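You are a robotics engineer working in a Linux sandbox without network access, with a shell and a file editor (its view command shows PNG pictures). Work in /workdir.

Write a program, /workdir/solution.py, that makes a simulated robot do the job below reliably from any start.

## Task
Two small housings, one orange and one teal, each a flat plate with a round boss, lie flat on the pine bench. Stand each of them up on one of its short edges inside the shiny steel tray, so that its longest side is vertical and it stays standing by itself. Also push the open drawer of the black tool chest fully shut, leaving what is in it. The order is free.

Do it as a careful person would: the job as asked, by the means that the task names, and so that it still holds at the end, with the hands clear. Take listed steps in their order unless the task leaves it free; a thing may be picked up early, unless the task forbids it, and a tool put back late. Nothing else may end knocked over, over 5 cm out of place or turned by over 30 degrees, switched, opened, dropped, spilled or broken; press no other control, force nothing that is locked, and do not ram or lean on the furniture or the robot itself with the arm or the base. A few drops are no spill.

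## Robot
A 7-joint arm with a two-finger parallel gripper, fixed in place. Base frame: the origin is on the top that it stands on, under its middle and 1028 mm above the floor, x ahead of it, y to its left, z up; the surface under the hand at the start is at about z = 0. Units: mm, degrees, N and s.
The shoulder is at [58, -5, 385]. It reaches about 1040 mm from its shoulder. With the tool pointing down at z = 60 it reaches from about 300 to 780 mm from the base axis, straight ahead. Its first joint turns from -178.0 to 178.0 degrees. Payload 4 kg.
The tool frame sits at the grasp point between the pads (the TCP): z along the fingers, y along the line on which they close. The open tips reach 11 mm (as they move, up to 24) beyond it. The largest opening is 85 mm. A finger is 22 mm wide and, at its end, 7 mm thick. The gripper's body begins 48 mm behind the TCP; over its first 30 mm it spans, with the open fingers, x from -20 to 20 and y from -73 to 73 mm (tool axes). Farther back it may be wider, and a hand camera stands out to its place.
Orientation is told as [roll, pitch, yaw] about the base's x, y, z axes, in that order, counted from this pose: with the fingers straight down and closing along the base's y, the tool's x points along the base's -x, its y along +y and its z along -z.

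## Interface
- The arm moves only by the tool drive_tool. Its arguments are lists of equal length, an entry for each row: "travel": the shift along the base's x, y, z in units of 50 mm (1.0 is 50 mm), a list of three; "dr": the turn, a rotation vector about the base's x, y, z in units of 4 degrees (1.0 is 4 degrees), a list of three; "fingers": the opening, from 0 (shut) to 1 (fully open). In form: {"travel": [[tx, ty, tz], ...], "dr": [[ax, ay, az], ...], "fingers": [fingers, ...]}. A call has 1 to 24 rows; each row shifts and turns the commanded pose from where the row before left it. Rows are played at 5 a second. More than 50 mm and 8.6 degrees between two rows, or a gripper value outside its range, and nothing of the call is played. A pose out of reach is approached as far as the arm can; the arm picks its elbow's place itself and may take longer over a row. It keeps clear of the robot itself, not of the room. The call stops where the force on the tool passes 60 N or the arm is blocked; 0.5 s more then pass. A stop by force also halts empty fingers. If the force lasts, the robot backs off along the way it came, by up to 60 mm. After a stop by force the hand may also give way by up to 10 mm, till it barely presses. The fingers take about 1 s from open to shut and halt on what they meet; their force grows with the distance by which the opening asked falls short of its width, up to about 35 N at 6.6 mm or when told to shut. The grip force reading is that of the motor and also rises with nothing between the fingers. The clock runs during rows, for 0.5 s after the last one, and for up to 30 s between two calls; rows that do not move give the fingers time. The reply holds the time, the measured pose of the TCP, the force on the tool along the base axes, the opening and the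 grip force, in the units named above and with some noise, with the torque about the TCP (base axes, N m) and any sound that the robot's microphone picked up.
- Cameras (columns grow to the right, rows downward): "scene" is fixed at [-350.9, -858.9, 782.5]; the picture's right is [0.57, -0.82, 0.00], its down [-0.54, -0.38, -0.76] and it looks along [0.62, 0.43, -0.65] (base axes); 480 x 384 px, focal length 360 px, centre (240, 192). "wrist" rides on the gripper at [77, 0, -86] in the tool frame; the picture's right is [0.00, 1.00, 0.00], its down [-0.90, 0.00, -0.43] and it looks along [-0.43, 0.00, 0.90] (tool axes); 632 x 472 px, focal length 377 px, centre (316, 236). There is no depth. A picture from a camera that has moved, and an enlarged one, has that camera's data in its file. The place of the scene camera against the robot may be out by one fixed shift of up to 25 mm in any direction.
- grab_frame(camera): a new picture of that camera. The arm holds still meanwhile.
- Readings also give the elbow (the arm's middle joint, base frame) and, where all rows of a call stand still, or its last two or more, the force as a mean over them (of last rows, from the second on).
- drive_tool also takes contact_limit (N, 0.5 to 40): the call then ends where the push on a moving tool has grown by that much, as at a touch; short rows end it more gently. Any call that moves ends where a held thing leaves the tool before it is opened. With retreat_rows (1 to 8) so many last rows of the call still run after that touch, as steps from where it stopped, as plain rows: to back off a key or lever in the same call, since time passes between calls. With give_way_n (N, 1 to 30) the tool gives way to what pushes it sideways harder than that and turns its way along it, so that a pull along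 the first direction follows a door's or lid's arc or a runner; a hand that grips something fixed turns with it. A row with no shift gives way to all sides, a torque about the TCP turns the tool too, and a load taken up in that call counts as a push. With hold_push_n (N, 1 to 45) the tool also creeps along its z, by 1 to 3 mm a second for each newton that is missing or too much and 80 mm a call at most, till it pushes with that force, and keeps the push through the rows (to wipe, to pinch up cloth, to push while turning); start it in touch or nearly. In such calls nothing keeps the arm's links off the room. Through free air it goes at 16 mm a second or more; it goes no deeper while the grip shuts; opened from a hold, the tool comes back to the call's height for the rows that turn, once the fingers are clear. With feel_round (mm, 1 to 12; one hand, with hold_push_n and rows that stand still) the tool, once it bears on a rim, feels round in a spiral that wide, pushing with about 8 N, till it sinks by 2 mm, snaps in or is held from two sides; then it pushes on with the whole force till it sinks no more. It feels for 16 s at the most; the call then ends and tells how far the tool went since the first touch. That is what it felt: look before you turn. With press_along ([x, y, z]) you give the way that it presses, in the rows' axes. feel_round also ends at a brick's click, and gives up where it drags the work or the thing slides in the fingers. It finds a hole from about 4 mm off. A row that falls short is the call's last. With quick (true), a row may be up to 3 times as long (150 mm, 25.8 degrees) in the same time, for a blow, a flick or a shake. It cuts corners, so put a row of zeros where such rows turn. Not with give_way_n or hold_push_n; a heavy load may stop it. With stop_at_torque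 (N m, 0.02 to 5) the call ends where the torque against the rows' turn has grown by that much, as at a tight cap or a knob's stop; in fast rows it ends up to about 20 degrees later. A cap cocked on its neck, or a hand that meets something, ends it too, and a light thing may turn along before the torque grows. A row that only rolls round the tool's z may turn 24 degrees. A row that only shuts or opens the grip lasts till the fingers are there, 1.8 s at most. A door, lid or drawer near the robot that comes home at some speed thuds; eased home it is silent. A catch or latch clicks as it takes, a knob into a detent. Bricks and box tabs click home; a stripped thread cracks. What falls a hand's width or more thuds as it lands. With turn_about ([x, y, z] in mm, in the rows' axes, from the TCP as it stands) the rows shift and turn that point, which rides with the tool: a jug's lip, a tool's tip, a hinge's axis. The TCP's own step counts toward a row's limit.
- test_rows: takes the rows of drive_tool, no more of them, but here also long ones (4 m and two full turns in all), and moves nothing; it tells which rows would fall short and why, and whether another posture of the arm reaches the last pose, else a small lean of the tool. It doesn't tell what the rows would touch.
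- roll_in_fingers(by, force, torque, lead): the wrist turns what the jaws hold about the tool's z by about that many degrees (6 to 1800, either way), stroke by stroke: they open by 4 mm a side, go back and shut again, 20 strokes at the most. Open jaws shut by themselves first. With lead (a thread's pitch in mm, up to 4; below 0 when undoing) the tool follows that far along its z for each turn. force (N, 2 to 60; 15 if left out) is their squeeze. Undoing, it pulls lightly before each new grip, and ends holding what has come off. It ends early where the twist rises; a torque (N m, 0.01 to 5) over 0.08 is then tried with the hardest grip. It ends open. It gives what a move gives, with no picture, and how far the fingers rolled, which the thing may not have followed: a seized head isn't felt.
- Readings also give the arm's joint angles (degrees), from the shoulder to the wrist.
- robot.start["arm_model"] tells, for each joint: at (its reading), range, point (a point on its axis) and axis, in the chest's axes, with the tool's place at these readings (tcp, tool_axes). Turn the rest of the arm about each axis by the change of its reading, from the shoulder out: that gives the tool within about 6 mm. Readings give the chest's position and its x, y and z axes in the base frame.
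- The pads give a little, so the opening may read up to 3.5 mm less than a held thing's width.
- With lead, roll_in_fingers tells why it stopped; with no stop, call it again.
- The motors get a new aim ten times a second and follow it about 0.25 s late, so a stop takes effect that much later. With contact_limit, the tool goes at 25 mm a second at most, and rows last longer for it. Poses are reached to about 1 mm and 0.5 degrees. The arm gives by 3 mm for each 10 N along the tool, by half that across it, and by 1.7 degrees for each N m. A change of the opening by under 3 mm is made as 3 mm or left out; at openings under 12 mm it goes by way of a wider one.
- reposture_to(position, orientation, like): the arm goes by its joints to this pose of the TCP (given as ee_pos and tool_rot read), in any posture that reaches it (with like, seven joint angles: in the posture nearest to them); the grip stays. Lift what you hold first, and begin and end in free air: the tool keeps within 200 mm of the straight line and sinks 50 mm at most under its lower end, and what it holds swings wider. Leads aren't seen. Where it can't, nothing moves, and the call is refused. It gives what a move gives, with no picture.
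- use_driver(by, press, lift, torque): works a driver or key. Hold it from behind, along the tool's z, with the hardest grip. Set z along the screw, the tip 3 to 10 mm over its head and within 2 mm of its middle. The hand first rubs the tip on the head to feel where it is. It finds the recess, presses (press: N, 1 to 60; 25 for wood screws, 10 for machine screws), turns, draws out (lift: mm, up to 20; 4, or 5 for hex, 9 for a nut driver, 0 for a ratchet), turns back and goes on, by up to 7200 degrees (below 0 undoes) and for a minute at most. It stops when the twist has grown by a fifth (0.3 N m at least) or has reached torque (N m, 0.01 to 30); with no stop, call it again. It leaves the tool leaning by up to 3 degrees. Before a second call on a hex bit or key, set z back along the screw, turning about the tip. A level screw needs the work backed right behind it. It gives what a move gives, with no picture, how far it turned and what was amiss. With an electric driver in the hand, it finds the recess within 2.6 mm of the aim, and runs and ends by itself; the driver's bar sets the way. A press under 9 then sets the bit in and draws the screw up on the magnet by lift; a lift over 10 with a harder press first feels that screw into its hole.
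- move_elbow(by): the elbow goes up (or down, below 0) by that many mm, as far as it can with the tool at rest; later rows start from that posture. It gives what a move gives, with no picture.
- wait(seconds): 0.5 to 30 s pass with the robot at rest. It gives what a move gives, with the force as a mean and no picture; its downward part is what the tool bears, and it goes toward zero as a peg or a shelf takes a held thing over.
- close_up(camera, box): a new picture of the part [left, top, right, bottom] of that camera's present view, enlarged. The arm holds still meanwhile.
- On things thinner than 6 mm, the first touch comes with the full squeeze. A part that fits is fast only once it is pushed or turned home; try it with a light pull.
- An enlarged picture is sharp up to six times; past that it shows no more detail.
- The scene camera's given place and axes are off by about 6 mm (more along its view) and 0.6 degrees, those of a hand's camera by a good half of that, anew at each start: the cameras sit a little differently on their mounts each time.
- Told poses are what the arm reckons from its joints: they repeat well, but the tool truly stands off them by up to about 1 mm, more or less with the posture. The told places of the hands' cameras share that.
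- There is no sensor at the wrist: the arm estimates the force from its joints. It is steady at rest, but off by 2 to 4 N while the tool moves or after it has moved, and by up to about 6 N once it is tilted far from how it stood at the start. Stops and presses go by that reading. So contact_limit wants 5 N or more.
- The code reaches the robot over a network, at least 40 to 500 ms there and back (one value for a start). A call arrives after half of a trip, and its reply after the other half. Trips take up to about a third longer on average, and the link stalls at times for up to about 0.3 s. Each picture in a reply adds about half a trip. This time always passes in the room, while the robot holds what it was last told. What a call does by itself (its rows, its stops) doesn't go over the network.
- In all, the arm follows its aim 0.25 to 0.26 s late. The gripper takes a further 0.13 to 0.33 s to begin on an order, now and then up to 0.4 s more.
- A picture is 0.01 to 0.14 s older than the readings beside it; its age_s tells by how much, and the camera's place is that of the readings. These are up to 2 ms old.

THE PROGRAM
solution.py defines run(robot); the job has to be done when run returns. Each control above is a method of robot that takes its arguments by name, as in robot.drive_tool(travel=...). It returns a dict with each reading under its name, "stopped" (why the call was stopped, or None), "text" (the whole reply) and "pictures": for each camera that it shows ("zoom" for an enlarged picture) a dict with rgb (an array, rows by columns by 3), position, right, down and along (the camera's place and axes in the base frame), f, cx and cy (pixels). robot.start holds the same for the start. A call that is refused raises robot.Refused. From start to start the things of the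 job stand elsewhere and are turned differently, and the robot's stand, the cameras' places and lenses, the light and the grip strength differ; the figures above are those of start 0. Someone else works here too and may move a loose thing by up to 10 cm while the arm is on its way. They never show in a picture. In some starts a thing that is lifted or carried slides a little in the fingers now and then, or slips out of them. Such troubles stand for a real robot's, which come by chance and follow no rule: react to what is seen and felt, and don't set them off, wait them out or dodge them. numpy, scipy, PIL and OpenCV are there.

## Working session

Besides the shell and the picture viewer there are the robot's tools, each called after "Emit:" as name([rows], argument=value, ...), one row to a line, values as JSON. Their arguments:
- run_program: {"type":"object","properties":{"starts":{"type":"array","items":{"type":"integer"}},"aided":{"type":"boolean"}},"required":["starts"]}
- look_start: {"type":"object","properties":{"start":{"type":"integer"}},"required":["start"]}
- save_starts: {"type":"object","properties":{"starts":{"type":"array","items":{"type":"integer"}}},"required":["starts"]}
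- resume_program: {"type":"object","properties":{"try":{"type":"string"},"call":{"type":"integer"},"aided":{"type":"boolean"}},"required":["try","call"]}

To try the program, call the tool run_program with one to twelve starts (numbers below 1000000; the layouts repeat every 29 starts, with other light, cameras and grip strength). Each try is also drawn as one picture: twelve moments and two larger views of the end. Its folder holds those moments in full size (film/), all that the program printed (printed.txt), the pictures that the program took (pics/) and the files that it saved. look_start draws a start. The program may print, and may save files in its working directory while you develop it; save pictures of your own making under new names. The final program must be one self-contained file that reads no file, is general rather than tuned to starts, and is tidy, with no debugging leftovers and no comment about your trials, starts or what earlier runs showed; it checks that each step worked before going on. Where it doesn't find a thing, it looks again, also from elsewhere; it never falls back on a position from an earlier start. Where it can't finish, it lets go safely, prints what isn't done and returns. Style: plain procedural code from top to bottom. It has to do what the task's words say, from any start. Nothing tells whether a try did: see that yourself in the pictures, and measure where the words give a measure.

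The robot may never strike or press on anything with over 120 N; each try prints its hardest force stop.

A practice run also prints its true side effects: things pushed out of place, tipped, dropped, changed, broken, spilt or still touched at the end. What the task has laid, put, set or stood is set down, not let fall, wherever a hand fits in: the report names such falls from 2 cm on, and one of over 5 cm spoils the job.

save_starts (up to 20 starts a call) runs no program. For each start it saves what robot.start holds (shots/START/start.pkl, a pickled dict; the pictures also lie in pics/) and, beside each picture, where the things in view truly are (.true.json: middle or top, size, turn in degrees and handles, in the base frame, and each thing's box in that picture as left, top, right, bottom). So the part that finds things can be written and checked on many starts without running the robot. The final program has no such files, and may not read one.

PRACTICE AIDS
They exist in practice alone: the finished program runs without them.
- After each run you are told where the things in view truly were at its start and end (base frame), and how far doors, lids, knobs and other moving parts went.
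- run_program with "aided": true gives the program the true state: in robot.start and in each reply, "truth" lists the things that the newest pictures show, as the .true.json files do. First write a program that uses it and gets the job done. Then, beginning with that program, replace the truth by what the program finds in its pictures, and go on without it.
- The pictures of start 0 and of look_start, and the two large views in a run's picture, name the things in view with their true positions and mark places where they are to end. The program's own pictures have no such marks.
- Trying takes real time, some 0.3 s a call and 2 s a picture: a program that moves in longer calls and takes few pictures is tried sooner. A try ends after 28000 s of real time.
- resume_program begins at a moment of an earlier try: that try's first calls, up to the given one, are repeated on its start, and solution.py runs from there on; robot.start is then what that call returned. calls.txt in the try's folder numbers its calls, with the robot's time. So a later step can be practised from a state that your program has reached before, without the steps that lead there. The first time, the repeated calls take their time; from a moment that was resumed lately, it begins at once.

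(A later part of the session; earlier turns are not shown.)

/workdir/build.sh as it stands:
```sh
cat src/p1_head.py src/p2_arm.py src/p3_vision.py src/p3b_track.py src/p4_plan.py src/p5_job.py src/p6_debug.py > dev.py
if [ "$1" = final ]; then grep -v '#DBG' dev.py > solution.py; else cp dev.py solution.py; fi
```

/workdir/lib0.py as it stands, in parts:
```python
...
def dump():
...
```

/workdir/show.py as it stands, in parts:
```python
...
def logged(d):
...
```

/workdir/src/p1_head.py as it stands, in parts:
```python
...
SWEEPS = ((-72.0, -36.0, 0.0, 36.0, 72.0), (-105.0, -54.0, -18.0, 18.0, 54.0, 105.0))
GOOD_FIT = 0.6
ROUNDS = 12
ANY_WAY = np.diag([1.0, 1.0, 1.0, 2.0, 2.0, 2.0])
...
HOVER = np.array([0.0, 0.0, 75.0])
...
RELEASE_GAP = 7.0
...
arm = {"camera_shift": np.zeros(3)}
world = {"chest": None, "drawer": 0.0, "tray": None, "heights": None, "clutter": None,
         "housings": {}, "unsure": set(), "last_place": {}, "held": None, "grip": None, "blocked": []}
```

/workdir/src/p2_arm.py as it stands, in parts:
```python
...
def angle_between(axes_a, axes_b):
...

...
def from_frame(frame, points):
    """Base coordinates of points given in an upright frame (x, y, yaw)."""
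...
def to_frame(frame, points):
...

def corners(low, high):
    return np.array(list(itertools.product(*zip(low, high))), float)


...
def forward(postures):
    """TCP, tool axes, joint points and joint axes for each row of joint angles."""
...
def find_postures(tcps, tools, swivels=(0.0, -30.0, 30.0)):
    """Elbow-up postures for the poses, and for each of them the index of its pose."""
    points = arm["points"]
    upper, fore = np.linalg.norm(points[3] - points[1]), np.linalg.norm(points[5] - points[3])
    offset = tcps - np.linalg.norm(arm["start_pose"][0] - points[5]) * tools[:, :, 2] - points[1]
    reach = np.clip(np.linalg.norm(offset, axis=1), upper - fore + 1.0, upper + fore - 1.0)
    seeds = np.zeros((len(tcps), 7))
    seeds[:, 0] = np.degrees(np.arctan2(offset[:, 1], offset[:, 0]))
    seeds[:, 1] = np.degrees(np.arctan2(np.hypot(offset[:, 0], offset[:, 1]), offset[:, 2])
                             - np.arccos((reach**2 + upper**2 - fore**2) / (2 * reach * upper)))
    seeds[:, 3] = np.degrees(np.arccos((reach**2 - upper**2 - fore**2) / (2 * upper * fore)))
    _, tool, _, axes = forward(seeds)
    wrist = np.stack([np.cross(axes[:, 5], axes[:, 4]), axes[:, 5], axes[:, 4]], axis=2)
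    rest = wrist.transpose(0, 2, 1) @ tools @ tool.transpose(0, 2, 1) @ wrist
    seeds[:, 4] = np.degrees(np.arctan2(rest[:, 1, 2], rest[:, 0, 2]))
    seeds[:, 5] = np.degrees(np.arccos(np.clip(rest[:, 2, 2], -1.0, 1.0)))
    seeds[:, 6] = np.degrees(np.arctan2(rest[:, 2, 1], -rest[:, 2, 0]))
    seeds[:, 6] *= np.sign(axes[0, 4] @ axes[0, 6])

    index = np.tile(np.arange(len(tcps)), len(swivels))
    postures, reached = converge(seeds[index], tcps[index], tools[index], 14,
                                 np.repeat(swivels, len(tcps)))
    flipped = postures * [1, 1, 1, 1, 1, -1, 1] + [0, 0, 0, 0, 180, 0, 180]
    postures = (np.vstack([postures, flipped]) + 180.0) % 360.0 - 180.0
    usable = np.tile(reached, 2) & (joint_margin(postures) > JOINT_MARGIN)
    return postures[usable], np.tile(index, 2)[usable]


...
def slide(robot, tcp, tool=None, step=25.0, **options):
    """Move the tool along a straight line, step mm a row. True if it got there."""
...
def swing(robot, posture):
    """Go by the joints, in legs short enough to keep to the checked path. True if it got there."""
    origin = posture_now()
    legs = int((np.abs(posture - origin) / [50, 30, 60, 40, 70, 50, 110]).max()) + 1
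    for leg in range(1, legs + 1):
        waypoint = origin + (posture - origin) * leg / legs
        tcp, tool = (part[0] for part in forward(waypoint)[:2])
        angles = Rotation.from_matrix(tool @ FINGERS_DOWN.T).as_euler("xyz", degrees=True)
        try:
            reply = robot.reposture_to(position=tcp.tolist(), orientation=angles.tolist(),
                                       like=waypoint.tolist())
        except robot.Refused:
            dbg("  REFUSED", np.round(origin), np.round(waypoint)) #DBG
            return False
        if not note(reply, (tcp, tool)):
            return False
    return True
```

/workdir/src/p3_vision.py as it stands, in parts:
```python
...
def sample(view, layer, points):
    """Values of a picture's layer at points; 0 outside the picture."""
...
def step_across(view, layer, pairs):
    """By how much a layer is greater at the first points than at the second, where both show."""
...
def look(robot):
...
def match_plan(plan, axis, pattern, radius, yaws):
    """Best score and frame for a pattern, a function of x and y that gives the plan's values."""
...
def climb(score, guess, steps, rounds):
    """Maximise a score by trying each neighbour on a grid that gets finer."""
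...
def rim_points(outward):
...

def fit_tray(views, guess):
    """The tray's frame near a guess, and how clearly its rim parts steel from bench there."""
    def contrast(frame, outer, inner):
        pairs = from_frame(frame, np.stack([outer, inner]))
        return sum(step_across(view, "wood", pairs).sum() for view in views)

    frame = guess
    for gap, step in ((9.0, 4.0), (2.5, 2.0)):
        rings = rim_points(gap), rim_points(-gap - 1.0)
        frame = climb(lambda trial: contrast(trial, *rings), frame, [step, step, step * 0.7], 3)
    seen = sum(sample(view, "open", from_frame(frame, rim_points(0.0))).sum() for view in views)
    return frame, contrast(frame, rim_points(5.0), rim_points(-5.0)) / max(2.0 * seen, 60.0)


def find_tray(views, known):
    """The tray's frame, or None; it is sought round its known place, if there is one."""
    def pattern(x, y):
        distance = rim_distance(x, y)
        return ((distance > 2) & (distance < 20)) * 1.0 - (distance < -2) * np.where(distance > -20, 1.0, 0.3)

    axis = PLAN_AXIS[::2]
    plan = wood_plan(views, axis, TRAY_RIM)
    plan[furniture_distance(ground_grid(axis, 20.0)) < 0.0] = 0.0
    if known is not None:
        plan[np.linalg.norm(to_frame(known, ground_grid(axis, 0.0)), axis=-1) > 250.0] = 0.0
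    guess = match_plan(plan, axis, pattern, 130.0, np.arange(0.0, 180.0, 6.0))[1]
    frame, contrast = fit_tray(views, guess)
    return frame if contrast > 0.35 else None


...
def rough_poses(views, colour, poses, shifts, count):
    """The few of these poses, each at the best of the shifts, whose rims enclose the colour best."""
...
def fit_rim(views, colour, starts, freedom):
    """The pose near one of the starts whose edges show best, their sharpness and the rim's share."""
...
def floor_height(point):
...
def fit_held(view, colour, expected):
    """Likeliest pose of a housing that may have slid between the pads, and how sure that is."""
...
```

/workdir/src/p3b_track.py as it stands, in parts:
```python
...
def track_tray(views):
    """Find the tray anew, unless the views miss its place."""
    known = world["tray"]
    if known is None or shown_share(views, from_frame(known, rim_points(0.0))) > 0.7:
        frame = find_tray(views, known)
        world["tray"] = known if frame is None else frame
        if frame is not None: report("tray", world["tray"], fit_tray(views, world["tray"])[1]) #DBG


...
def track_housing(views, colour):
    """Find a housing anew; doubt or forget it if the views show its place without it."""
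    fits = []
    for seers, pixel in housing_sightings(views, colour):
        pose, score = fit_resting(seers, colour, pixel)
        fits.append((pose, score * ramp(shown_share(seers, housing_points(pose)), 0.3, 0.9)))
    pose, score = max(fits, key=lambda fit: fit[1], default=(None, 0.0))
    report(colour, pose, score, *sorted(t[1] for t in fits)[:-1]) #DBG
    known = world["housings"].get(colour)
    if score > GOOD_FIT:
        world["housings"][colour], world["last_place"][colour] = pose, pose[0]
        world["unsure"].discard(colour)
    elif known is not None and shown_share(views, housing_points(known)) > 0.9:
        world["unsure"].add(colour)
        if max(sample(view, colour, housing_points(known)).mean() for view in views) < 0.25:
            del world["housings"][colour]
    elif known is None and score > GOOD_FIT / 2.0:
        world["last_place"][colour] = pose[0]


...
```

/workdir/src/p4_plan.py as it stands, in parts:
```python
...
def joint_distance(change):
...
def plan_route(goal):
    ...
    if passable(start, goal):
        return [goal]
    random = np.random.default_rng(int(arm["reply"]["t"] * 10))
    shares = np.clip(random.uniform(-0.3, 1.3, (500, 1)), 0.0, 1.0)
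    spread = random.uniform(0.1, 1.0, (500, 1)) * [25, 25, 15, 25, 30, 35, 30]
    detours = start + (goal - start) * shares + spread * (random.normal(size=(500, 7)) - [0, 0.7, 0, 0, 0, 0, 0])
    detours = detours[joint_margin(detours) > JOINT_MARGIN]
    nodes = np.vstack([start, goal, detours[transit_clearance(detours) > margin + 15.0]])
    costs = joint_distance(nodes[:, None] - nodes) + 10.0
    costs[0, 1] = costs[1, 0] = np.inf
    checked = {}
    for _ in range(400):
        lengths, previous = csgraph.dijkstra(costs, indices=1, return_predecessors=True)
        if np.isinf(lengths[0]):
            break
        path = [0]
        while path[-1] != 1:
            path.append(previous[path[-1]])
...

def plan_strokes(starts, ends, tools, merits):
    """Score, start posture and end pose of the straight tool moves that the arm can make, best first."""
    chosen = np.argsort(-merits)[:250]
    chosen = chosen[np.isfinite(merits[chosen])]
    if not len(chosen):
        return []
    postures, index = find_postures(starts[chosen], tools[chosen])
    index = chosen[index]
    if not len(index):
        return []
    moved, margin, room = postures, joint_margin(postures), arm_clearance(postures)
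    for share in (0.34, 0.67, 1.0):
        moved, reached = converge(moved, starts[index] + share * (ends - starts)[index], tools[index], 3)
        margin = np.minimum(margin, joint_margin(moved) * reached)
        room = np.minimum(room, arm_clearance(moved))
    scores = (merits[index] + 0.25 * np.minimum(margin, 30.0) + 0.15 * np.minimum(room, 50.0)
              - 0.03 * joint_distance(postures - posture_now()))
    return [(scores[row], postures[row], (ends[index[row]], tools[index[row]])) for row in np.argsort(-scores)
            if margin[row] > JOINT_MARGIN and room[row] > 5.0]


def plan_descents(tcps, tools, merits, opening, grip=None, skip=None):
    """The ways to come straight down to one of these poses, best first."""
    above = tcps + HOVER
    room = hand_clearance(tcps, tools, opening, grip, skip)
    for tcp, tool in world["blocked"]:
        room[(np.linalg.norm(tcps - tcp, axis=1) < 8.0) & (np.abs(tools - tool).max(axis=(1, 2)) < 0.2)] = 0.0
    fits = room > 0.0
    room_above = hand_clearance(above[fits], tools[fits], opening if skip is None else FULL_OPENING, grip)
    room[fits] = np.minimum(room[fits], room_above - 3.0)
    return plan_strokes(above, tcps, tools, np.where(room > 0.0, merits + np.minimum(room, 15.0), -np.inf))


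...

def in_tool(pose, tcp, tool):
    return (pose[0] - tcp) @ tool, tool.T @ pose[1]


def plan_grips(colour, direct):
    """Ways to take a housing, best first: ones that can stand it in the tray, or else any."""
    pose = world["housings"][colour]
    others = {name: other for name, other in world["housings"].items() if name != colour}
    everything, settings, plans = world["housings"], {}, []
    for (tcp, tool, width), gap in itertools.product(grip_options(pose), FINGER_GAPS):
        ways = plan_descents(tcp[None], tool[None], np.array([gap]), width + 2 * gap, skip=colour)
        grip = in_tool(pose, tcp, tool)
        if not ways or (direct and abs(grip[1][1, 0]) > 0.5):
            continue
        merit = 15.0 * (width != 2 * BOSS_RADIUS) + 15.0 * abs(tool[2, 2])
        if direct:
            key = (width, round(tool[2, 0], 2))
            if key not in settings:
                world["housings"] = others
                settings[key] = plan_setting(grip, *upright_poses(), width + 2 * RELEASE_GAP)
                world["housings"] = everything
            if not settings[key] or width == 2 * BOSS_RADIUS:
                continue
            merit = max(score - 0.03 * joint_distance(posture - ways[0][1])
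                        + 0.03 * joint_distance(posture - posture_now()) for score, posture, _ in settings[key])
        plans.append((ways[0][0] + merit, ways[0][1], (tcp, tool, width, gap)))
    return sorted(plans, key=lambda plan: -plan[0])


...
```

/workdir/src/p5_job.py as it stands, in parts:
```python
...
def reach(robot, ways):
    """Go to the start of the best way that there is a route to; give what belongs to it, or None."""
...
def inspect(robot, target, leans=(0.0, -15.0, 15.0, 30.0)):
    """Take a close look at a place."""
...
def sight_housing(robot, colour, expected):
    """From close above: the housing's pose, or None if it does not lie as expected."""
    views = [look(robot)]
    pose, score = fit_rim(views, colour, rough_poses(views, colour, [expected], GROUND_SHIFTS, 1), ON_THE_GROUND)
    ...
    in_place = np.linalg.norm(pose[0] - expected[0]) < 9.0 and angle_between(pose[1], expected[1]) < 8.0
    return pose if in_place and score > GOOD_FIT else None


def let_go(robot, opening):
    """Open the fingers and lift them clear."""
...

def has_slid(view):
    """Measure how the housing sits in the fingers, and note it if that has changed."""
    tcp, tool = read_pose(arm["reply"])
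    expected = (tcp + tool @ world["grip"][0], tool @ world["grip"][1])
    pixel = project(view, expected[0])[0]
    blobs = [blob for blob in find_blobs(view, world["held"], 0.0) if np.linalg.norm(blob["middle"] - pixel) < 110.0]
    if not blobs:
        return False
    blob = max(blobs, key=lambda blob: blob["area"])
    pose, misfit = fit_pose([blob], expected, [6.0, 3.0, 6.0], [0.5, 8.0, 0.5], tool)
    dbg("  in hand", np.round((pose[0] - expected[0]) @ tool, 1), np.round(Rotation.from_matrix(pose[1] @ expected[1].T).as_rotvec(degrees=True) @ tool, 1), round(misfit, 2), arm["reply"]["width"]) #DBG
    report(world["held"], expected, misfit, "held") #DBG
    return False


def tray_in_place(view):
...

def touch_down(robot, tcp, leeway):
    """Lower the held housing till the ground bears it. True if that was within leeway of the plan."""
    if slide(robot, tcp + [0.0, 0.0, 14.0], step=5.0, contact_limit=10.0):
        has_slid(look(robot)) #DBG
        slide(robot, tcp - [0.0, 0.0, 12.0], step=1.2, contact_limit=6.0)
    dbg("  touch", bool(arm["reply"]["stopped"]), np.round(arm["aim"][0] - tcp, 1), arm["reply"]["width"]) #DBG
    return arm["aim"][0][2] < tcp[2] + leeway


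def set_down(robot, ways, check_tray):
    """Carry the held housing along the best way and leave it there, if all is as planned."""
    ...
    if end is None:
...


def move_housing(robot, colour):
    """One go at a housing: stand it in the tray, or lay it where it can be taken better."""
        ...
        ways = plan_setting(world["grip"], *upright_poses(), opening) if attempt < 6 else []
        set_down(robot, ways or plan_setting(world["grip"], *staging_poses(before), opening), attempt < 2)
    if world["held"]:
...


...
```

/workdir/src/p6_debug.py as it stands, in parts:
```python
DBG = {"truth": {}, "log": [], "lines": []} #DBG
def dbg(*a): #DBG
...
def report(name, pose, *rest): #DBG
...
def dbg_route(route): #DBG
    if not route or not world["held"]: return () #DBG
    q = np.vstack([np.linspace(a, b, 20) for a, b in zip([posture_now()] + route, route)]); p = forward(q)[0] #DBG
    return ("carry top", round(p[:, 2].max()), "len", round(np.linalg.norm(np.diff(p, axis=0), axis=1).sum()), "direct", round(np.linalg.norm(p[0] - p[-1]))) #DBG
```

```bash
cd /workdir && python3 - <<'EOF'
p='src/p3_vision.py';s=open(p).read()
a=s.index('def fit_tray');b=s.index('def find_tray')
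s=s[:a]+'''def rim_clarity(views, frame, least_seen):
    """How clearly the tray's rim, where it shows, parts steel from bench in this frame."""
    pairs = from_frame(frame, np.stack([rim_points(6.0), rim_points(-6.0)]))
    seen = sum(sample(view, "open", pairs).min(axis=0).sum() for view in views)
    return sum(step_across(view, "wood", pairs).sum() for view in views) / (2.0 * max(seen, least_seen))


def fit_tray(views, frame):
    """The tray's frame near a guess."""
    def contrast(trial):
        return sum(step_across(view, "wood", from_frame(trial, rings)).sum() for view in views)

    for gap, step in ((9.0, 4.0), (2.5, 2.0)):
        rings = np.stack([rim_points(gap), rim_points(-gap - 1.0)])
        frame = climb(contrast, frame, [step, step, step * 0.7], 3)
    return frame


'''+s[b:]
s=s.replace('''    guess = match_plan(plan, axis, pattern, 130.0, np.arange(0.0, 180.0, 6.0))[1]
    frame, contrast = fit_tray(views, guess)
    return frame if contrast > 0.35 else None''','''    frame = fit_tray(views, match_plan(plan, axis, pattern, 130.0, np.arange(0.0, 180.0, 6.0))[1])
    return frame if rim_clarity(views, frame, 30.0) > 0.4 else None''')
open(p,'w').write(s)

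p='src/p3b_track.py';s=open(p).read()
s=s.replace('fit_tray(views, world["tray"])[1]) #DBG','rim_clarity(views, frame, 30.0)) #DBG')
open(p,'w').write(s)

p='src/p5_job.py';s=open(p).read()
a=s.index('def has_slid');b=s.index('def touch_down')
s=s[:a]+'''def has_slid(view):
    """Whether the housing clearly sits otherwise in the fingers than known; if so, note how."""
    tcp, tool, _ = view["hand"]
    expected = from_tool(world["grip"], tcp, tool)
    pose, score = fit_held(view, world["held"], expected)
    dbg("  in hand", np.round((pose[0] - expected[0]) @ tool, 1), np.round(Rotation.from_matrix(pose[1] @ expected[1].T).as_rotvec(degrees=True) @ tool[:, 1], 1), round(score, 2), arm["reply"]["width"]) #DBG
    report(world["held"], expected, score, "held") #DBG
    slid = np.linalg.norm(pose[0] - expected[0]) > 5.5 or angle_between(pose[1], expected[1]) > 3.5
    if slid and score > SURE_FIT:
        world["grip"] = in_tool(pose, tcp, tool)
        dbg("  SLID") #DBG
    return slid and score > SURE_FIT


'''+s[b:]
s=s.replace('''        has_slid(look(robot)) #DBG
''','')
a=s.index('def set_down');b=s.index('def move_housing')
s=s[:a]+'''def set_down(robot, ways, check):
    """Carry the held housing along the best way and leave it there, if all is as planned."""
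    colour = world["held"]
    end = reach(robot, ways)
    if end is None:
        return
    goal = from_tool(world["grip"], *end)
    in_tray = floor_height(goal[0]) > 0.0
    dbg("set", np.round(to_frame(world["tray"], goal[0])), round(np.degrees(np.arcsin(end[1][2, 0]))), round(ways[0][0], 1)) #DBG
    if check:
        view = look(robot)
        if has_slid(view):
            return
        dbg("  rim", round(rim_clarity([view], world["tray"], 10.0), 2)) #DBG
        if in_tray and rim_clarity([view], world["tray"], 10.0) < 0.7:
            inspect(robot, world["tray"])
            return
    landed = touch_down(robot, end[0], 10.0 if in_tray else 40.0)
    if world["held"] and landed:
        world["housings"][colour], world["last_place"][colour] = goal, goal[0]
        world["unsure"].add(colour)
        let_go(robot, arm["reply"]["width"] + 2 * RELEASE_GAP)
        return
    if world["held"]:
        world["blocked"].append(end)
    slide(robot, end[0] + HOVER, step=12.0)


'''+s[b:]
s=s.replace('opening), attempt < 2)','opening), attempt < 3)')
open(p,'w').write(s)

p='src/p4_plan.py';s=open(p).read()
a=s.index('def in_tool');b=s.index('def plan_grips')
s=s[:a]+s[b:]
s=s.replace('''    costs = joint_distance(nodes[:, None] - nodes) + 10.0
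''','''    tcps = forward(nodes)[0]
    costs = joint_distance(nodes[:, None] - nodes) + 0.2 * np.linalg.norm(tcps[:, None] - tcps, axis=-1) + 10.0
''')
open(p,'w').write(s)

p='src/p2_arm.py';s=open(p).read()
s=s.replace('''def corners(low, high):''','''def in_tool(pose, tcp, tool):
    """A pose (middle, axes) in the tool frame."""
    return (pose[0] - tcp) @ tool, tool.T @ pose[1]


def from_tool(pose, tcp, tool):
    return tcp + tool @ pose[0], tool @ pose[1]


def corners(low, high):''')
s=s.replace('''        except robot.Refused:
            dbg("  REFUSED", np.round(origin), np.round(waypoint)) #DBG''','''        except robot.Refused:
            dbg("  REFUSED", np.round(origin), np.round(waypoint), __import__("sys").exc_info()[1]) #DBG''')
open(p,'w').write(s)

p='src/p1_head.py';s=open(p).read()
s=s.replace('GOOD_FIT = 0.6','GOOD_FIT = 0.6\nSURE_FIT = 0.85')
open(p,'w').write(s)

p='src/p6_debug.py';s=open(p).read()
s=s.replace('''p = forward(q)[0] #DBG
''','''p = forward(q)[0] #DBG
    DBG.setdefault("carries", []).append((p, world["tray"], world["chest"])); import pickle; pickle.dump(DBG["carries"], open("carries.pkl", "wb")) #DBG
''')
open(p,'w').write(s)
EOF
sh build.sh
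cat > t29.py <<'EOF'
from t20 import *
R=[]
for d in sorted(glob.glob('runs/012*')):
    ts=[int(x.split()[0]) for x in open(d+'/log.txt') if 'sight' in x]
    P=logged(d)
    for t in ts:
        l,f=min(P,key=lambda p:abs(p[0]['t']-t));v=view(l,f);S.world.update(l['world']);tcp=l['hand'][0]
        col=min(l['world']['housings'],key=lambda c:np.linalg.norm(l['world']['housings'][c][0]-tcp));e=l['world']['housings'][col];e=(e[0]+[0,0,1.],e[1])
        T=[t for t in l['truth'] if t['name'].startswith(col+' printed') and 'top' not in t]
        p,s=S.fit_rim([v],col,S.rough_poses([v],col,[e],S.GROUND_SHIFTS,1),S.ON_THE_GROUND)
        print(d[5:],t,col,round(tcp[2]),round(l['hand'][2]),round(s,2),np.round(p[0]-e[0],1),round(S.angle_between(p[1],e[1]),1),T and np.round(p[0]+3*p[1][:,2]-T[0]['centre'],1))
EOF
python3 t29.py
```

```text
012_start0 104 orange 100 85 1.04 [0.1 0.5 0. ] 0.1 [-1.2  0.5 -0. ]
012_start0 111 orange 56 62 1.04 [0.5 0.6 0. ] 0.0 [-0.8  0.6 -0. ]
012_start0 117 orange 26 40 1.01 [0.7 0.8 0. ] 0.3 [-0.6  0.7 -0. ]
012_start0 152 orange 99 85 0.86 [1.7 0.2 0. ] 0.2 [ 0.6  1.3 -0. ]
012_start0 186 orange 101 85 1.05 [ 2.4 -3.4  0. ] 0.9 [ 1.3 -1.2 -0. ]
012_start0 193 orange 56 62 1.04 [ 3.1 -3.9  0. ] 1.1 [ 1.9 -1.7 -0. ]
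012_start0 200 orange 26 40 0.99 [ 2. -4.  0.] 0.4 [ 0.8 -1.7 -0. ]
012_start0 266 teal 98 85 1.07 [ 0.4 -0.3  0. ] 0.0 [-1.  -0.2 -0. ]
012_start0 273 teal 54 62 1.06 [ 0.4 -0.2  0. ] 0.1 [-1.  -0.1 -0. ]
012_start0 280 teal 24 40 0.61 [-0.5 -0.   0. ] 0.3 [-0.9  0.1 -0. ]
012_start16 94 orange 100 85 1.01 [-1.5 -0.6  0. ] 0.6 [0.1 0.5 0. ]
012_start16 101 orange 55 62 0.0 [-28.4  -8.6   0. ] 0.8 [19.2 67.6  0. ]
012_start16 133 orange 98 85 1.04 [-1.  -1.3  0. ] 0.4 [-0.3 -0.3  0. ]
012_start16 140 orange 53 72 1.03 [-1.1 -1.4  0. ] 0.3 [-0.4 -0.4  0. ]
012_start16 146 orange 24 50 1.0 [-1.4 -1.2  0. ] 0.4 [-0.7 -0.2  0. ]
012_start16 189 orange 99 85 1.03 [-1.3 -1.   0. ] 0.5 [-0.9 -0.4  0. ]
012_start16 196 orange 54 62 1.03 [-1.1 -0.4  0. ] 0.4 [-0.6  0.2  0. ]
012_start16 202 orange 24 40 0.99 [-1.4 -0.3  0. ] 0.3 [-0.9  0.2  0. ]
012_start16 286 teal 100 85 1.04 [ 0. -1.  0.] 0.2 [-0.3  0.4 -0. ]
012_start16 293 teal 55 62 1.01 [ 0.4 -1.6  0. ] 0.4 [ 0.1 -0.2 -0. ]
012_start16 299 teal 26 40 0.59 [ 0.5 -0.6  0. ] 0.1 [ 0.1 -0.1 -0. ]
012_start16 333 teal 99 85 1.05 [-0.6 -0.5  0. ] 0.3 [ 0.2  1.3 -0. ]
012_start16 340 teal 54 62 1.04 [-0.5 -0.6  0. ] 0.2 [ 0.3  1.2 -0. ]
012_start16 346 teal 24 40 0.6 [-0.1 -1.1  0. ] 0.5 [-0.3 -0.3 -0. ]
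012_start17 83 orange 99 85 1.03 [0.9 0.1 0. ] 0.1 [-0.3  0.4  0. ]
012_start17 90 orange 54 62 1.04 [ 0.6 -0.1  0. ] 0.3 [-0.6  0.2  0. ]
012_start17 96 orange 24 40 1.01 [0.5 0.2 0. ] 0.1 [-0.7  0.5  0. ]
012_start17 156 teal 99 85 1.05 [0.  0.4 0. ] 0.2 [-0.5 -0.7 -0. ]
012_start17 163 teal 54 62 1.04 [0.3 0.6 0. ] 0.2 [-0.2 -0.6 -0. ]
012_start17 168 teal 24 40 0.93 [ 0.2 -0.3  0. ] 0.1 [-0.3 -0.4 -0. ]
012_start2 88 orange 100 85 1.05 [ 0.8 -2.5  0. ] 0.1 [-0.6 -1.4 -0. ]
012_start2 94 orange 55 62 1.05 [ 1.3 -2.3  0. ] 0.0 [-0.1 -1.2 -0. ]
012_start2 100 orange 26 40 1.03 [ 1.2 -2.2  0. ] 0.0 [-0.2 -1.1 -0. ]
012_start2 149 teal 99 85 1.04 [0.7 1.2 0. ] 0.1 [-2.1 -0.6 -0. ]
012_start2 155 teal 54 62 1.01 [0.8 1.7 0. ] 0.4 [-2.  -0.1 -0. ]
012_start2 160 teal 25 40 1.0 [1.1 0.3 0. ] 0.3 [-1.7 -0.5 -0. ]
012_start2 205 teal 101 85 1.06 [-1.5  1.   0. ] 0.1 [-2.3  0.2 -0. ]
012_start2 211 teal 56 62 1.06 [-1.3  1.4  0. ] 0.3 [-2.1  0.6 -0. ]
012_start2 217 teal 26 40 1.02 [-1.5  0.7  0. ] 0.1 [-1.3  0.9 -0. ]
012_start5 92 orange 99 85 1.04 [-1.2  0.5  0. ] 0.0 [ 0.4  1.4 -0. ]
012_start5 100 orange 54 72 1.04 [-0.7  0.1  0. ] 0.0 [ 0.9  1.1 -0. ]
012_start5 107 orange 24 50 1.0 [-0.1  1.   0. ] 0.6 [ 0.5 -0.1 -0. ]
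012_start5 147 orange 99 85 1.03 [-1.   0.8  0. ] 0.1 [0.8 0.4 0. ]
012_start5 154 orange 54 62 1.04 [-1.7  0.6  0. ] 0.3 [0.1 0.2 0. ]
012_start5 161 orange 24 40 1.01 [-0.8 -0.3  0. ] 0.1 [-0.   0.2  0. ]
012_start5 192 orange 99 85 1.01 [0.1 1.8 0. ] 0.4 [-0.5  0.2 -0. ]
012_start5 219 teal 100 85 1.06 [-2.  0.  0.] 0.3 [-0.2  1.3 -0. ]
012_start5 227 teal 55 62 0.0 [-23.6 -19.9   0. ] 0.4 [50.1 -2.6 -0. ]
012_start5 254 teal 98 85 1.06 [-0.3 -1.3  0. ] 0.0 [ 1.   0.6 -0. ]
012_start5 261 teal 54 72 1.01 [-0.7 -1.4  0. ] 0.1 [ 0.7  0.5 -0. ]
012_start5 268 teal 24 50 0.95 [ 0.7 -1.2  0. ] 0.7 [ 0.1 -0.3 -0. ]
012_start5 289 teal 100 85 1.06 [-1.8 -0.4  0. ] 0.1 [-1.  1. -0.]
012_start5 297 teal 56 62 1.04 [-1.3 -0.5  0. ] 0.2 [-0.5  0.8 -0. ]
012_start5 304 teal 26 40 0.6 [-1.9  0.8  0. ] 0.5 [-0.2  1.1 -0. ]
012_start5 365 orange 101 85 0.93 [0.4 3.6 0. ] 0.1 [ 0.5  2.3 -0. ]
012_start5 373 orange 56 62 1.03 [1.4 3.4 0. ] 0.3 [ 1.4  2.1 -0. ]
012_start5 379 orange 26 40 0.99 [1.8 2.3 0. ] 0.4 [ 1.9  1.  -0. ]
012_start5 435 teal 100 85 1.05 [-2.  -0.2  0. ] 0.2 [-0.1  0.6 -0. ]
012_start5 443 teal 54 62 1.04 [-1.8 -0.3  0. ] 0.1 [ 0.   0.5 -0. ]
012_start5 450 teal 26 40 1.01 [-1.3  1.1  0. ] 0.9 [-0.4  0.9 -0. ]
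012_start5 469 teal 99 85 1.05 [-1.1 -1.3  0. ] 0.5 [ 0.   0.7 -0. ]
012_start5 477 teal 54 62 1.05 [-0.7 -1.4  0. ] 0.2 [ 0.4  0.5 -0. ]
012_start5 484 teal 24 40 1.01 [ 0.  -0.3  0. ] 0.2 [ 0.1  0.6 -0. ]
012_start6 90 orange 100 85 1.03 [1.4 1.3 0. ] 0.8 [-0.1  1.3  0. ]
012_start6 96 orange 54 72 0.0 [ 27.4 -11.7   0. ] 0.6 [-61.1  -3.7   0. ]
012_start6 133 orange 101 85 0.87 [ 3.1 -1.   0. ] 0.3 [ 2.1 -0.8  0. ]
012_start6 139 orange 56 62 0.82 [ 3.5 -0.6  0. ] 0.1 [ 2.6 -0.4  0. ]
012_start6 145 orange 26 40 0.74 [ 3.2 -0.7  0. ] 0.1 [2.2 0.5 0. ]
012_start6 172 orange 101 85 1.03 [-0.1 -0.1  0. ] 0.2 [-0.7  0.1  0. ]
012_start6 178 orange 56 62 1.03 [-0.  -0.2  0. ] 0.2 [-0.7  0.   0. ]
012_start6 184 orange 26 40 0.99 [-0.2 -0.3  0. ] 0.3 [-0.9 -0.1  0. ]
012_start6 245 teal 99 85 1.06 [ 1.2 -0.6  0. ] 0.0 [ 0.1 -1.1 -0. ]
012_start6 251 teal 54 62 1.05 [ 0.8 -0.2  0. ] 0.1 [-0.3 -0.7 -0. ]
012_start6 257 teal 25 40 0.7 [ 1.5 -0.1  0. ] 0.7 [ 0.4  0.3 -0. ]
012_start6 318 orange 99 85 1.05 [ 0.7 -1.2  0. ] 0.0 [ 0.4 -0.5 -0. ]
012_start6 325 orange 54 62 1.04 [ 0.3 -0.8  0. ] 0.1 [ 0.  -0.1 -0. ]
012_start6 330 orange 24 40 1.01 [ 0.6 -0.8  0. ] 0.1 [ 0.3 -0.1 -0. ]
```

```bash
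cd /workdir && python3 - <<'EOF'
p='src/p1_head.py';s=open(p).read()
s=s.replace('GOOD_FIT = 0.6\nSURE_FIT = 0.85','FAIR_FIT, GOOD_FIT, SURE_FIT = 0.4, 0.6, 0.85')
open(p,'w').write(s)
p='src/p3b_track.py';s=open(p).read()
s=s.replace('score > GOOD_FIT / 2.0','score > FAIR_FIT')
open(p,'w').write(s)
p='src/p5_job.py';s=open(p).read()
s=s.replace('in_place and score > GOOD_FIT','in_place and score > FAIR_FIT')
open(p,'w').write(s)
EOF
sh build.sh
cat > lint.py <<'EOF'
import ast,sys,builtins,re
src=open(sys.argv[1]).read();t=ast.parse(src)
defs=set(dir(builtins));top=[]
for n in ast.walk(t):
    if isinstance(n,ast.FunctionDef): defs.add(n.name)
    elif isinstance(n,ast.arg): defs.add(n.arg)
    elif isinstance(n,ast.Name) and isinstance(n.ctx,ast.Store): defs.add(n.id)
    elif isinstance(n,(ast.Import,ast.ImportFrom)): defs|={(a.asname or a.name) for a in n.names}
loads=[n.id for n in ast.walk(t) if isinstance(n,ast.Name) and isinstance(n.ctx,ast.Load)]
print('undefined',set(loads)-defs)
for n in t.body:
    if isinstance(n,ast.FunctionDef): top.append(n.name)
    elif isinstance(n,ast.Assign): top+=[x.id for y in n.targets for x in ast.walk(y) if isinstance(x,ast.Name)]
    elif isinstance(n,(ast.Import,ast.ImportFrom)): top+=[(a.asname or a.name) for a in n.names]
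print('unused',[x for x in top if x not in loads]);print('dup',{x for x in top if top.count(x)>1})
for f in t.body:
    if isinstance(f,ast.FunctionDef):
        st={n.id for n in ast.walk(f) if isinstance(n,ast.Name) and isinstance(n.ctx,ast.Store)}|{n.arg for n in ast.walk(f) if isinstance(n,ast.arg)}|{n.name for n in ast.walk(f) if isinstance(n,ast.FunctionDef) and n is not f}
        ld={n.id for n in ast.walk(f) if isinstance(n,ast.Name) and isinstance(n.ctx,ast.Load)}
        if st-ld-{'_'}: print(f.name,'unused',st-ld-{'_'})
        if st&set(top): print(f.name,'shadows',st&set(top))
        if ld-st-set(top)-set(dir(builtins)): print(f.name,'unbound',ld-st-set(top)-set(dir(builtins)))
print('long',[i+1 for i,l in enumerate(src.splitlines()) if len(l)>120 and '#DBG' not in l])
EOF
python3 lint.py solution.py
```

```text
undefined set()
unused ['run']
dup set()
find_postures shadows {'reach'}
plan_strokes shadows {'moved'}
dbg_end unbound {'pickle'}
dbg_route unbound {'pickle'}
long []
```

```bash
cd /workdir && python3 - <<'EOF'
p='src/p2_arm.py';s=open(p).read()
s=s.replace('''    reach = np.clip(np.linalg.norm(offset''','''    span = np.clip(np.linalg.norm(offset''').replace('(reach**2 + upper**2 - fore**2) / (2 * reach * upper)','(span**2 + upper**2 - fore**2) / (2 * span * upper)').replace('(reach**2 - upper**2','(span**2 - upper**2')
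open(p,'w').write(s)
p='src/p4_plan.py';s=open(p).read()
a=s.index('def plan_strokes');b=s.index('def plan_descents')
s=s[:a]+s[a:b].replace('moved','onward')+s[b:]
open(p,'w').write(s)
EOF
sh build.sh; python3 lint.py solution.py
```

```text
undefined set()
unused ['run']
dup set()
dbg_end unbound {'pickle'}
dbg_route unbound {'pickle'}
long []
```

Emit:
run_program(starts=[3,7,8,9,10,11,12,13], aided=true)

```text
start 3: the program ran to its end; ended at 421 s after 195 calls; force stops 0; side effects: none; picture: runs/013_start3/film.png
truly, at the start (base frame, mm): orange printed housing middle [236.0, -157.0, 10.0], turned 171.0 degrees; screw tray top [270.0, -410.0, 4.0], turned 180.0 degrees; teal printed housing middle [146.0, -271.0, 10.0], turned 40.0 degrees; tool chest tape drawer middle [283.0, -880.0, 38.0], slid to 120.0 (shut 0.0, open 242.0); tape measure middle [450.0, -250.0, 33.0], turned -150.0 degrees; screw tray middle [270.0, -410.0, 20.0], turned 180.0 degrees; red tape roll middle [241.0, -610.0, 30.0], turned -88.0 degrees
truly, at the end (base frame, mm): orange printed housing middle [232.0, -412.0, 29.0], turned -143.0 degrees; screw tray top [270.0, -410.0, 4.0], turned 180.0 degrees; teal printed housing middle [311.0, -411.0, 29.0], turned -143.0 degrees; tool chest tape drawer middle [403.0, -880.0, 38.0], slid to 0.0 (shut 0.0, open 242.0); screw tray middle [270.0, -410.0, 20.0], turned 180.0 degrees
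truly, parts that move: tool chest tape drawer slides from 0 (shut) to 242 (open) mm: 120 at the start, -0 to 120 on the way, 0 at the end; tool chest driver drawer slides from 0 (shut) to 242 (open) mm: 0 at the start, 0 to 0 on the way, 0 at the end; tool chest bit drawer slides from 0 (shut) to 242 (open) mm: 0 at the start, 0 to 0 on the way, 0 at the end; tool chest wrench drawer slides from 0 (shut) to 242 (open) mm: 0 at the start, 0 to 0 on the way, 0 at the end; tool chest socket drawer slides from 0 (shut) to 242 (open) mm: 0 at the start, 0 to 0 on the way, 0 at the end
Done: drawer shut, both housings stand in the tray.

start 7: the program ran to its end; ended at 255 s after 121 calls; force stops 0; side effects: none; picture: runs/013_start7/film.png
truly, at the start (base frame, mm): orange printed housing middle [292.0, 568.0, 10.0], turned -46.0 degrees; screw tray top [360.0, 320.0, 4.0], turned -90.0 degrees; teal printed housing middle [68.0, 267.0, 10.0], turned -101.0 degrees; tool chest tape drawer middle [830.0, 333.0, 38.0], slid to 120.0 (shut 0.0, open 242.0); tape measure middle [200.0, 500.0, 33.0], turned -60.0 degrees; blue tape roll middle [128.0, 619.0, 390.0], turned -3.0 degrees; screw tray middle [360.0, 320.0, 20.0], turned -90.0 degrees; red tape roll middle [560.0, 291.0, 30.0], turned 2.0 degrees; rubber mallet middle [141.0, 660.0, 626.0], turned -91.0 degrees; orange tape roll middle [639.0, 284.0, 30.0], turned -1.0 degrees
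truly, at the end (base frame, mm): orange printed housing middle [363.0, 361.0, 29.0], turned -72.0 degrees; screw tray top [360.0, 320.0, 4.0], turned -90.0 degrees; teal printed housing middle [358.0, 279.0, 29.0], turned -91.0 degrees; tool chest tape drawer middle [830.0, 453.0, 38.0], slid to 0.0 (shut 0.0, open 242.0); screw tray middle [360.0, 320.0, 20.0], turned -90.0 degrees; tape measure middle [200.0, 500.0, 33.0], turned -60.0 degrees; blue tape roll middle [128.0, 619.0, 390.0], turned -3.0 degrees; pliers middle [-57.0, 458.0, 8.0], turned -80.0 degrees
truly, parts that move: tool chest tape drawer slides from 0 (shut) to 242 (open) mm: 120 at the start, -0 to 120 on the way, 0 at the end; tool chest driver drawer slides from 0 (shut) to 242 (open) mm: 0 at the start, 0 to 0 on the way, 0 at the end; tool chest bit drawer slides from 0 (shut) to 242 (open) mm: 0 at the start, 0 to 0 on the way, 0 at the end; tool chest wrench drawer slides from 0 (shut) to 242 (open) mm: 0 at the start, 0 to 0 on the way, 0 at the end; tool chest socket drawer slides from 0 (shut) to 242 (open) mm: 0 at the start, 0 to 0 on the way, 0 at the end; tool chest lid turns from 0 (shut) to 80 (open) degrees: -0 at the start, -0 to -0 on the way, -0 at the end
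solution.py:1440: RuntimeWarning: invalid value encountered in arccos
  if t: dbg(name, kind, "err", np.round(c - t["centre"], 1), round((np.degrees(np.arctan2(pose[1][1, 0], pose[1][0, 0])) - t["yaw"] + 90) % 180 - 90, 1), "tilt", t["tilt"], round(np.degrees(np.arccos(pose[1][2, 2])), 1), *rest) #DBG
Done: drawer shut, both housings stand in the tray.

start 8: the program ran to its end; ended at 1255 s after 646 calls; force stops 0; side effects: none; picture: runs/013_start8/film.png
truly, at the start (base frame, mm): orange printed housing middle [245.0, 180.0, 10.0], turned 30.0 degrees; screw tray top [445.0, 7.0, 4.0], turned -135.0 degrees; teal printed housing middle [597.0, 114.0, 10.0], turned -151.0 degrees; tool chest tape drawer middle [787.0, -316.0, 38.0], slid to 120.0 (shut 0.0, open 242.0); screw tray middle [445.0, 7.0, 20.0], turned -135.0 degrees; tape measure middle [459.0, 248.0, 33.0], turned -105.0 degrees; red tape roll middle [567.0, -155.0, 30.0], turned -43.0 degrees; forty grit flap disc middle [681.0, -102.0, 26.0], turned -44.0 degrees; orange tape roll middle [617.0, -215.0, 30.0], turned -46.0 degrees
truly, at the end (base frame, mm): orange printed housing middle [418.0, -20.0, 29.0], turned -133.0 degrees; screw tray top [445.0, 7.0, 4.0], turned -135.0 degrees; teal printed housing middle [475.0, 35.0, 29.0], turned -120.0 degrees; tool chest tape drawer middle [872.0, -231.0, 38.0], slid to -0.0 (shut 0.0, open 242.0); screw tray middle [445.0, 7.0, 20.0], turned -135.0 degrees; tape measure middle [459.0, 248.0, 33.0], turned -105.0 degrees; pliers middle [248.0, 400.0, 8.0], turned -125.0 degrees
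truly, parts that move: tool chest tape drawer slides from 0 (shut) to 242 (open) mm: 120 at the start, 0 to 120 on the way, -0 at the end; tool chest socket drawer slides from 0 (shut) to 242 (open) mm: 0 at the start, 0 to 0 on the way, 0 at the end; tool chest wrench drawer slides from 0 (shut) to 242 (open) mm: 0 at the start, 0 to 0 on the way, 0 at the end; tool chest lid turns from 0 (shut) to 80 (open) degrees: -0 at the start, -0 to -0 on the way, -0 at the end; tool chest bit drawer slides from 0 (shut) to 242 (open) mm: 0 at the start, 0 to 0 on the way, 0 at the end; tool chest driver drawer slides from 0 (shut) to 242 (open) mm: 0 at the start, 0 to 0 on the way, 0 at the end
solution.py:1440: RuntimeWarning: invalid value encountered in arccos
  if t: dbg(name, kind, "err", np.round(c - t["centre"], 1), round((np.degrees(np.arctan2(pose[1][1, 0], pose[1][0, 0])) - t["yaw"] + 90) % 180 - 90, 1), "tilt", t["tilt"], round(np.degrees(np.arccos(pose[1][2, 2])), 1), *rest) #DBG
Done: drawer shut, both housings stand in the tray.

start 9: the program ran to its end; ended at 215 s after 92 calls; force stops 0; side effects: none; picture: runs/013_start9/film.png
truly, at the start (base frame, mm): orange printed housing middle [295.0, 231.0, 10.0], turned -21.0 degrees; screw tray top [445.0, 7.0, 4.0], turned -135.0 degrees; teal printed housing middle [265.0, 128.0, 10.0], turned 10.0 degrees; tool chest tape drawer middle [787.0, -316.0, 38.0], slid to 120.0 (shut 0.0, open 242.0); tape measure middle [459.0, 248.0, 33.0], turned -105.0 degrees; screw tray middle [445.0, 7.0, 20.0], turned -135.0 degrees
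truly, at the end (base frame, mm): orange printed housing middle [477.0, 37.0, 29.0], turned -91.0 degrees; screw tray top [445.0, 7.0, 4.0], turned -135.0 degrees; teal printed housing middle [418.0, -21.0, 29.0], turned 42.0 degrees; tool chest tape drawer middle [872.0, -231.0, 38.0], slid to 0.0 (shut 0.0, open 242.0); screw tray middle [445.0, 7.0, 20.0], turned -135.0 degrees; tape measure middle [459.0, 248.0, 33.0], turned -105.0 degrees; pliers middle [248.0, 400.0, 8.0], turned -125.0 degrees
truly, parts that move: tool chest tape drawer slides from 0 (shut) to 242 (open) mm: 120 at the start, -0 to 120 on the way, 0 at the end; tool chest socket drawer slides from 0 (shut) to 242 (open) mm: 0 at the start, 0 to 0 on the way, 0 at the end; tool chest wrench drawer slides from 0 (shut) to 242 (open) mm: 0 at the start, 0 to 0 on the way, 0 at the end; tool chest bit drawer slides from 0 (shut) to 242 (open) mm: 0 at the start, 0 to 0 on the way, 0 at the end; tool chest driver drawer slides from 0 (shut) to 242 (open) mm: 0 at the start, 0 to 0 on the way, 0 at the end; tool chest lid turns from 0 (shut) to 80 (open) degrees: -0 at the start, -0 to -0 on the way, -0 at the end
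solution.py:1440: RuntimeWarning: invalid value encountered in arccos
  if t: dbg(name, kind, "err", np.round(c - t["centre"], 1), round((np.degrees(np.arctan2(pose[1][1, 0], pose[1][0, 0])) - t["yaw"] + 90) % 180 - 90, 1), "tilt", t["tilt"], round(np.degrees(np.arccos(pose[1][2, 2])), 1), *rest) #DBG
Done: drawer shut, both housings stand in the tray.

start 10: the program ran to its end; ended at 342 s after 180 calls; force stops 0; side effects: none; picture: runs/013_start10/film.png
truly, at the start (base frame, mm): orange printed housing middle [321.0, -64.0, 10.0], turned -107.0 degrees; screw tray top [552.0, -99.0, 4.0], turned -135.0 degrees; teal printed housing middle [322.0, 163.0, 10.0], turned 49.0 degrees; tool chest tape drawer middle [894.0, -422.0, 38.0], slid to 120.0 (shut 0.0, open 242.0)
truly, at the end (base frame, mm): orange printed housing middle [581.0, -73.0, 29.0], turned -104.0 degrees; screw tray top [552.0, -99.0, 4.0], turned -135.0 degrees; teal printed housing middle [526.0, -117.0, 29.0], turned 134.0 degrees; tool chest tape drawer middle [978.0, -337.0, 38.0], slid to 0.0 (shut 0.0, open 242.0); screw tray middle [552.0, -99.0, 20.0], turned -135.0 degrees; tape measure middle [565.0, 142.0, 33.0], turned -105.0 degrees
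truly, parts that move: tool chest tape drawer slides from 0 (shut) to 242 (open) mm: 120 at the start, 0 to 120 on the way, 0 at the end; tool chest socket drawer slides from 0 (shut) to 242 (open) mm: 0 at the start, 0 to 0 on the way, 0 at the end; tool chest wrench drawer slides from 0 (shut) to 242 (open) mm: 0 at the start, 0 to 0 on the way, 0 at the end; tool chest bit drawer slides from 0 (shut) to 242 (open) mm: 0 at the start, 0 to 0 on the way, 0 at the end; tool chest driver drawer slides from 0 (shut) to 242 (open) mm: 0 at the start, 0 to 0 on the way, 0 at the end
solution.py:1440: RuntimeWarning: invalid value encountered in arccos
  if t: dbg(name, kind, "err", np.round(c - t["centre"], 1), round((np.degrees(np.arctan2(pose[1][1, 0], pose[1][0, 0])) - t["yaw"] + 90) % 180 - 90, 1), "tilt", t["tilt"], round(np.degrees(np.arccos(pose[1][2, 2])), 1), *rest) #DBG
Done: drawer shut, both housings stand in the tray.

start 11: the program ran to its end; ended at 337 s after 161 calls; force stops 0; side effects: none; picture: runs/013_start11/film.png
truly, at the start (base frame, mm): orange printed housing middle [369.0, -7.0, 10.0], turned -40.0 degrees; screw tray top [516.0, -64.0, 4.0], turned -135.0 degrees; teal printed housing middle [574.0, 86.0, 10.0], turned 69.0 degrees; tool chest tape drawer middle [858.0, -386.0, 38.0], slid to 120.0 (shut 0.0, open 242.0); blue tape roll middle [563.0, 312.0, 390.0], turned -48.0 degrees; teal tape roll middle [505.0, 369.0, 390.0], turned -43.0 degrees; rubber mallet middle [601.0, 332.0, 626.0], turned -136.0 degrees; tape measure middle [530.0, 177.0, 33.0], turned -105.0 degrees; pliers middle [318.0, 329.0, 8.0], turned -125.0 degrees; screw tray middle [516.0, -64.0, 20.0], turned -135.0 degrees;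 spanner middle [726.0, 207.0, 694.0], turned -147.0 degrees
truly, at the end (base frame, mm): orange printed housing middle [546.0, -33.0, 29.0], turned -120.0 degrees; screw tray top [516.0, -64.0, 4.0], turned -135.0 degrees; teal printed housing middle [487.0, -92.0, 29.0], turned -120.0 degrees; tool chest tape drawer middle [943.0, -301.0, 38.0], slid to 0.0 (shut 0.0, open 242.0); screw tray middle [516.0, -64.0, 20.0], turned -135.0 degrees; tape measure middle [530.0, 177.0, 33.0], turned -105.0 degrees
truly, parts that move: tool chest tape drawer slides from 0 (shut) to 242 (open) mm: 120 at the start, -0 to 120 on the way, 0 at the end; tool chest bit drawer slides from 0 (shut) to 242 (open) mm: 0 at the start, 0 to 0 on the way, 0 at the end; tool chest wrench drawer slides from 0 (shut) to 242 (open) mm: 0 at the start, 0 to 0 on the way, 0 at the end; tool chest driver drawer slides from 0 (shut) to 242 (open) mm: 0 at the start, 0 to 0 on the way, 0 at the end; tool chest socket drawer slides from 0 (shut) to 242 (open) mm: 0 at the start, 0 to 0 on the way, 0 at the end
solution.py:1440: RuntimeWarning: invalid value encountered in arccos
  if t: dbg(name, kind, "err", np.round(c - t["centre"], 1), round((np.degrees(np.arctan2(pose[1][1, 0], pose[1][0, 0])) - t["yaw"] + 90) % 180 - 90, 1), "tilt", t["tilt"], round(np.degrees(np.arccos(pose[1][2, 2])), 1), *rest) #DBG
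Done: drawer shut, both housings stand in the tray.

start 12: the program ran to its end; ended at 449 s after 233 calls; force stops 0; side effects: none; picture: runs/013_start12/film.png
truly, at the start (base frame, mm): orange printed housing middle [326.0, 240.0, 10.0], turned -125.0 degrees; screw tray top [481.0, -28.0, 4.0], turned -135.0 degrees; teal printed housing middle [293.0, 108.0, 10.0], turned 105.0 degrees; tool chest tape drawer middle [823.0, -351.0, 38.0], slid to 120.0 (shut 0.0, open 242.0); nine millimeter hex socket middle [735.0, -167.0, 262.0], turned -46.0 degrees; red tape roll middle [602.0, -190.0, 30.0], turned -43.0 degrees; orange tape roll middle [653.0, -251.0, 30.0], turned -46.0 degrees; screw tray middle [481.0, -28.0, 20.0], turned -135.0 degrees; yellow tape roll middle [708.0, -302.0, 30.0], turned -46.0 degrees; forty grit flap disc middle [716.0, -137.0, 26.0], turned -44.0 degrees; tool chest socket drawer middle [912.0, -262.0, 254.0], slid to 0.0 (shut 0.0, open 242.0); tool chest wrench drawer middle [912.0, -262.0, 204.0], slid to 0.0 (shut 0.0, open 242.0); tool chest lid middle [948.0, -226.0, 362.0], turned to -0.0 degrees (shut 0.0, open 80.0)
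truly, at the end (base frame, mm): orange printed housing middle [454.0, -47.0, 29.0], turned 110.0 degrees; screw tray top [481.0, -28.0, 4.0], turned -135.0 degrees; teal printed housing middle [509.0, 1.0, 29.0], turned -7.0 degrees; tool chest tape drawer middle [908.0, -266.0, 38.0], slid to 0.0 (shut 0.0, open 242.0); screw tray middle [481.0, -28.0, 20.0], turned -135.0 degrees
truly, parts that move: tool chest tape drawer slides from 0 (shut) to 242 (open) mm: 120 at the start, -0 to 120 on the way, 0 at the end; tool chest socket drawer slides from 0 (shut) to 242 (open) mm: 0 at the start, 0 to 0 on the way, 0 at the end; tool chest wrench drawer slides from 0 (shut) to 242 (open) mm: 0 at the start, 0 to 0 on the way, 0 at the end; tool chest lid turns from 0 (shut) to 80 (open) degrees: -0 at the start, -0 to -0 on the way, -0 at the end; tool chest bit drawer slides from 0 (shut) to 242 (open) mm: 0 at the start, 0 to 0 on the way, 0 at the end; tool chest driver drawer slides from 0 (shut) to 242 (open) mm: 0 at the start, 0 to 0 on the way, 0 at the end
solution.py:1440: RuntimeWarning: invalid value encountered in arccos
  if t: dbg(name, kind, "err", np.round(c - t["centre"], 1), round((np.degrees(np.arctan2(pose[1][1, 0], pose[1][0, 0])) - t["yaw"] + 90) % 180 - 90, 1), "tilt", t["tilt"], round(np.degrees(np.arccos(pose[1][2, 2])), 1), *rest) #DBG
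Done: drawer shut, both housings stand in the tray.

start 13: the program ran to its end; ended at 1402 s after 835 calls; force stops 0; side effects: none; picture: runs/013_start13/film.png
truly, at the start (base frame, mm): orange printed housing middle [172.0, -232.0, 10.0], turned -49.0 degrees; screw tray top [270.0, -410.0, 4.0], turned 180.0 degrees; teal printed housing middle [376.0, -89.0, 10.0], turned -177.0 degrees; tool chest tape drawer middle [283.0, -880.0, 38.0], slid to 120.0 (shut 0.0, open 242.0); blue tape roll middle [569.0, -178.0, 390.0], turned -93.0 degrees; screw tray middle [270.0, -410.0, 20.0], turned 180.0 degrees; tape measure middle [450.0, -250.0, 33.0], turned -150.0 degrees; teal tape roll middle [568.0, -97.0, 390.0], turned -88.0 degrees; red tape roll middle [241.0, -610.0, 30.0], turned -88.0 degrees; forty grit flap disc middle [359.0, -653.0, 26.0], turned -89.0 degrees; green tape roll middle [569.0, -18.0, 390.0], turned -94.0 degrees
truly, at the end (base frame, mm): orange printed housing middle [239.0, -424.0, 29.0], turned 62.0 degrees; screw tray top [270.0, -410.0, 4.0], turned 180.0 degrees; teal printed housing middle [369.0, -134.0, 10.0], turned 158.0 degrees; tool chest tape drawer middle [403.0, -880.0, 38.0], slid to -0.0 (shut 0.0, open 242.0); tape measure middle [450.0, -250.0, 33.0], turned -150.0 degrees; pliers middle [408.0, 7.0, 8.0], turned -170.0 degrees; blue tape roll middle [569.0, -178.0, 390.0], turned -93.0 degrees; screw tray middle [270.0, -410.0, 20.0], turned 180.0 degrees; teal tape roll middle [568.0, -97.0, 390.0], turned -88.0 degrees; green tape roll middle [569.0, -18.0, 390.0], turned -94.0 degrees; yellow tape roll middle [567.0, 61.0, 390.0], turned -90.0 degrees; orange tape roll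 middle [570.0, 138.0, 390.0], turned -95.0 degrees; cross screwdriver middle [430.0, 200.0, 15.0], turned 180.0 degrees
truly, parts that move: tool chest tape drawer slides from 0 (shut) to 242 (open) mm: 120 at the start, -0 to 120 on the way, -0 at the end; tool chest driver drawer slides from 0 (shut) to 242 (open) mm: 0 at the start, 0 to 0 on the way, 0 at the end; tool chest bit drawer slides from 0 (shut) to 242 (open) mm: 0 at the start, 0 to 0 on the way, 0 at the end; tool chest wrench drawer slides from 0 (shut) to 242 (open) mm: 0 at the start, 0 to 0 on the way, 0 at the end; tool chest socket drawer slides from 0 (shut) to 242 (open) mm: 0 at the start, 0 to 0 on the way, 0 at the end
solution.py:1440: RuntimeWarning: invalid value encountered in arccos
  if t: dbg(name, kind, "err", np.round(c - t["centre"], 1), round((np.degrees(np.arctan2(pose[1][1, 0], pose[1][0, 0])) - t["yaw"] + 90) % 180 - 90, 1), "tilt", t["tilt"], round(np.degrees(np.arccos(pose[1][2, 2])), 1), *rest) #DBG
Not done: the teal housing does not stand in the tray.
```

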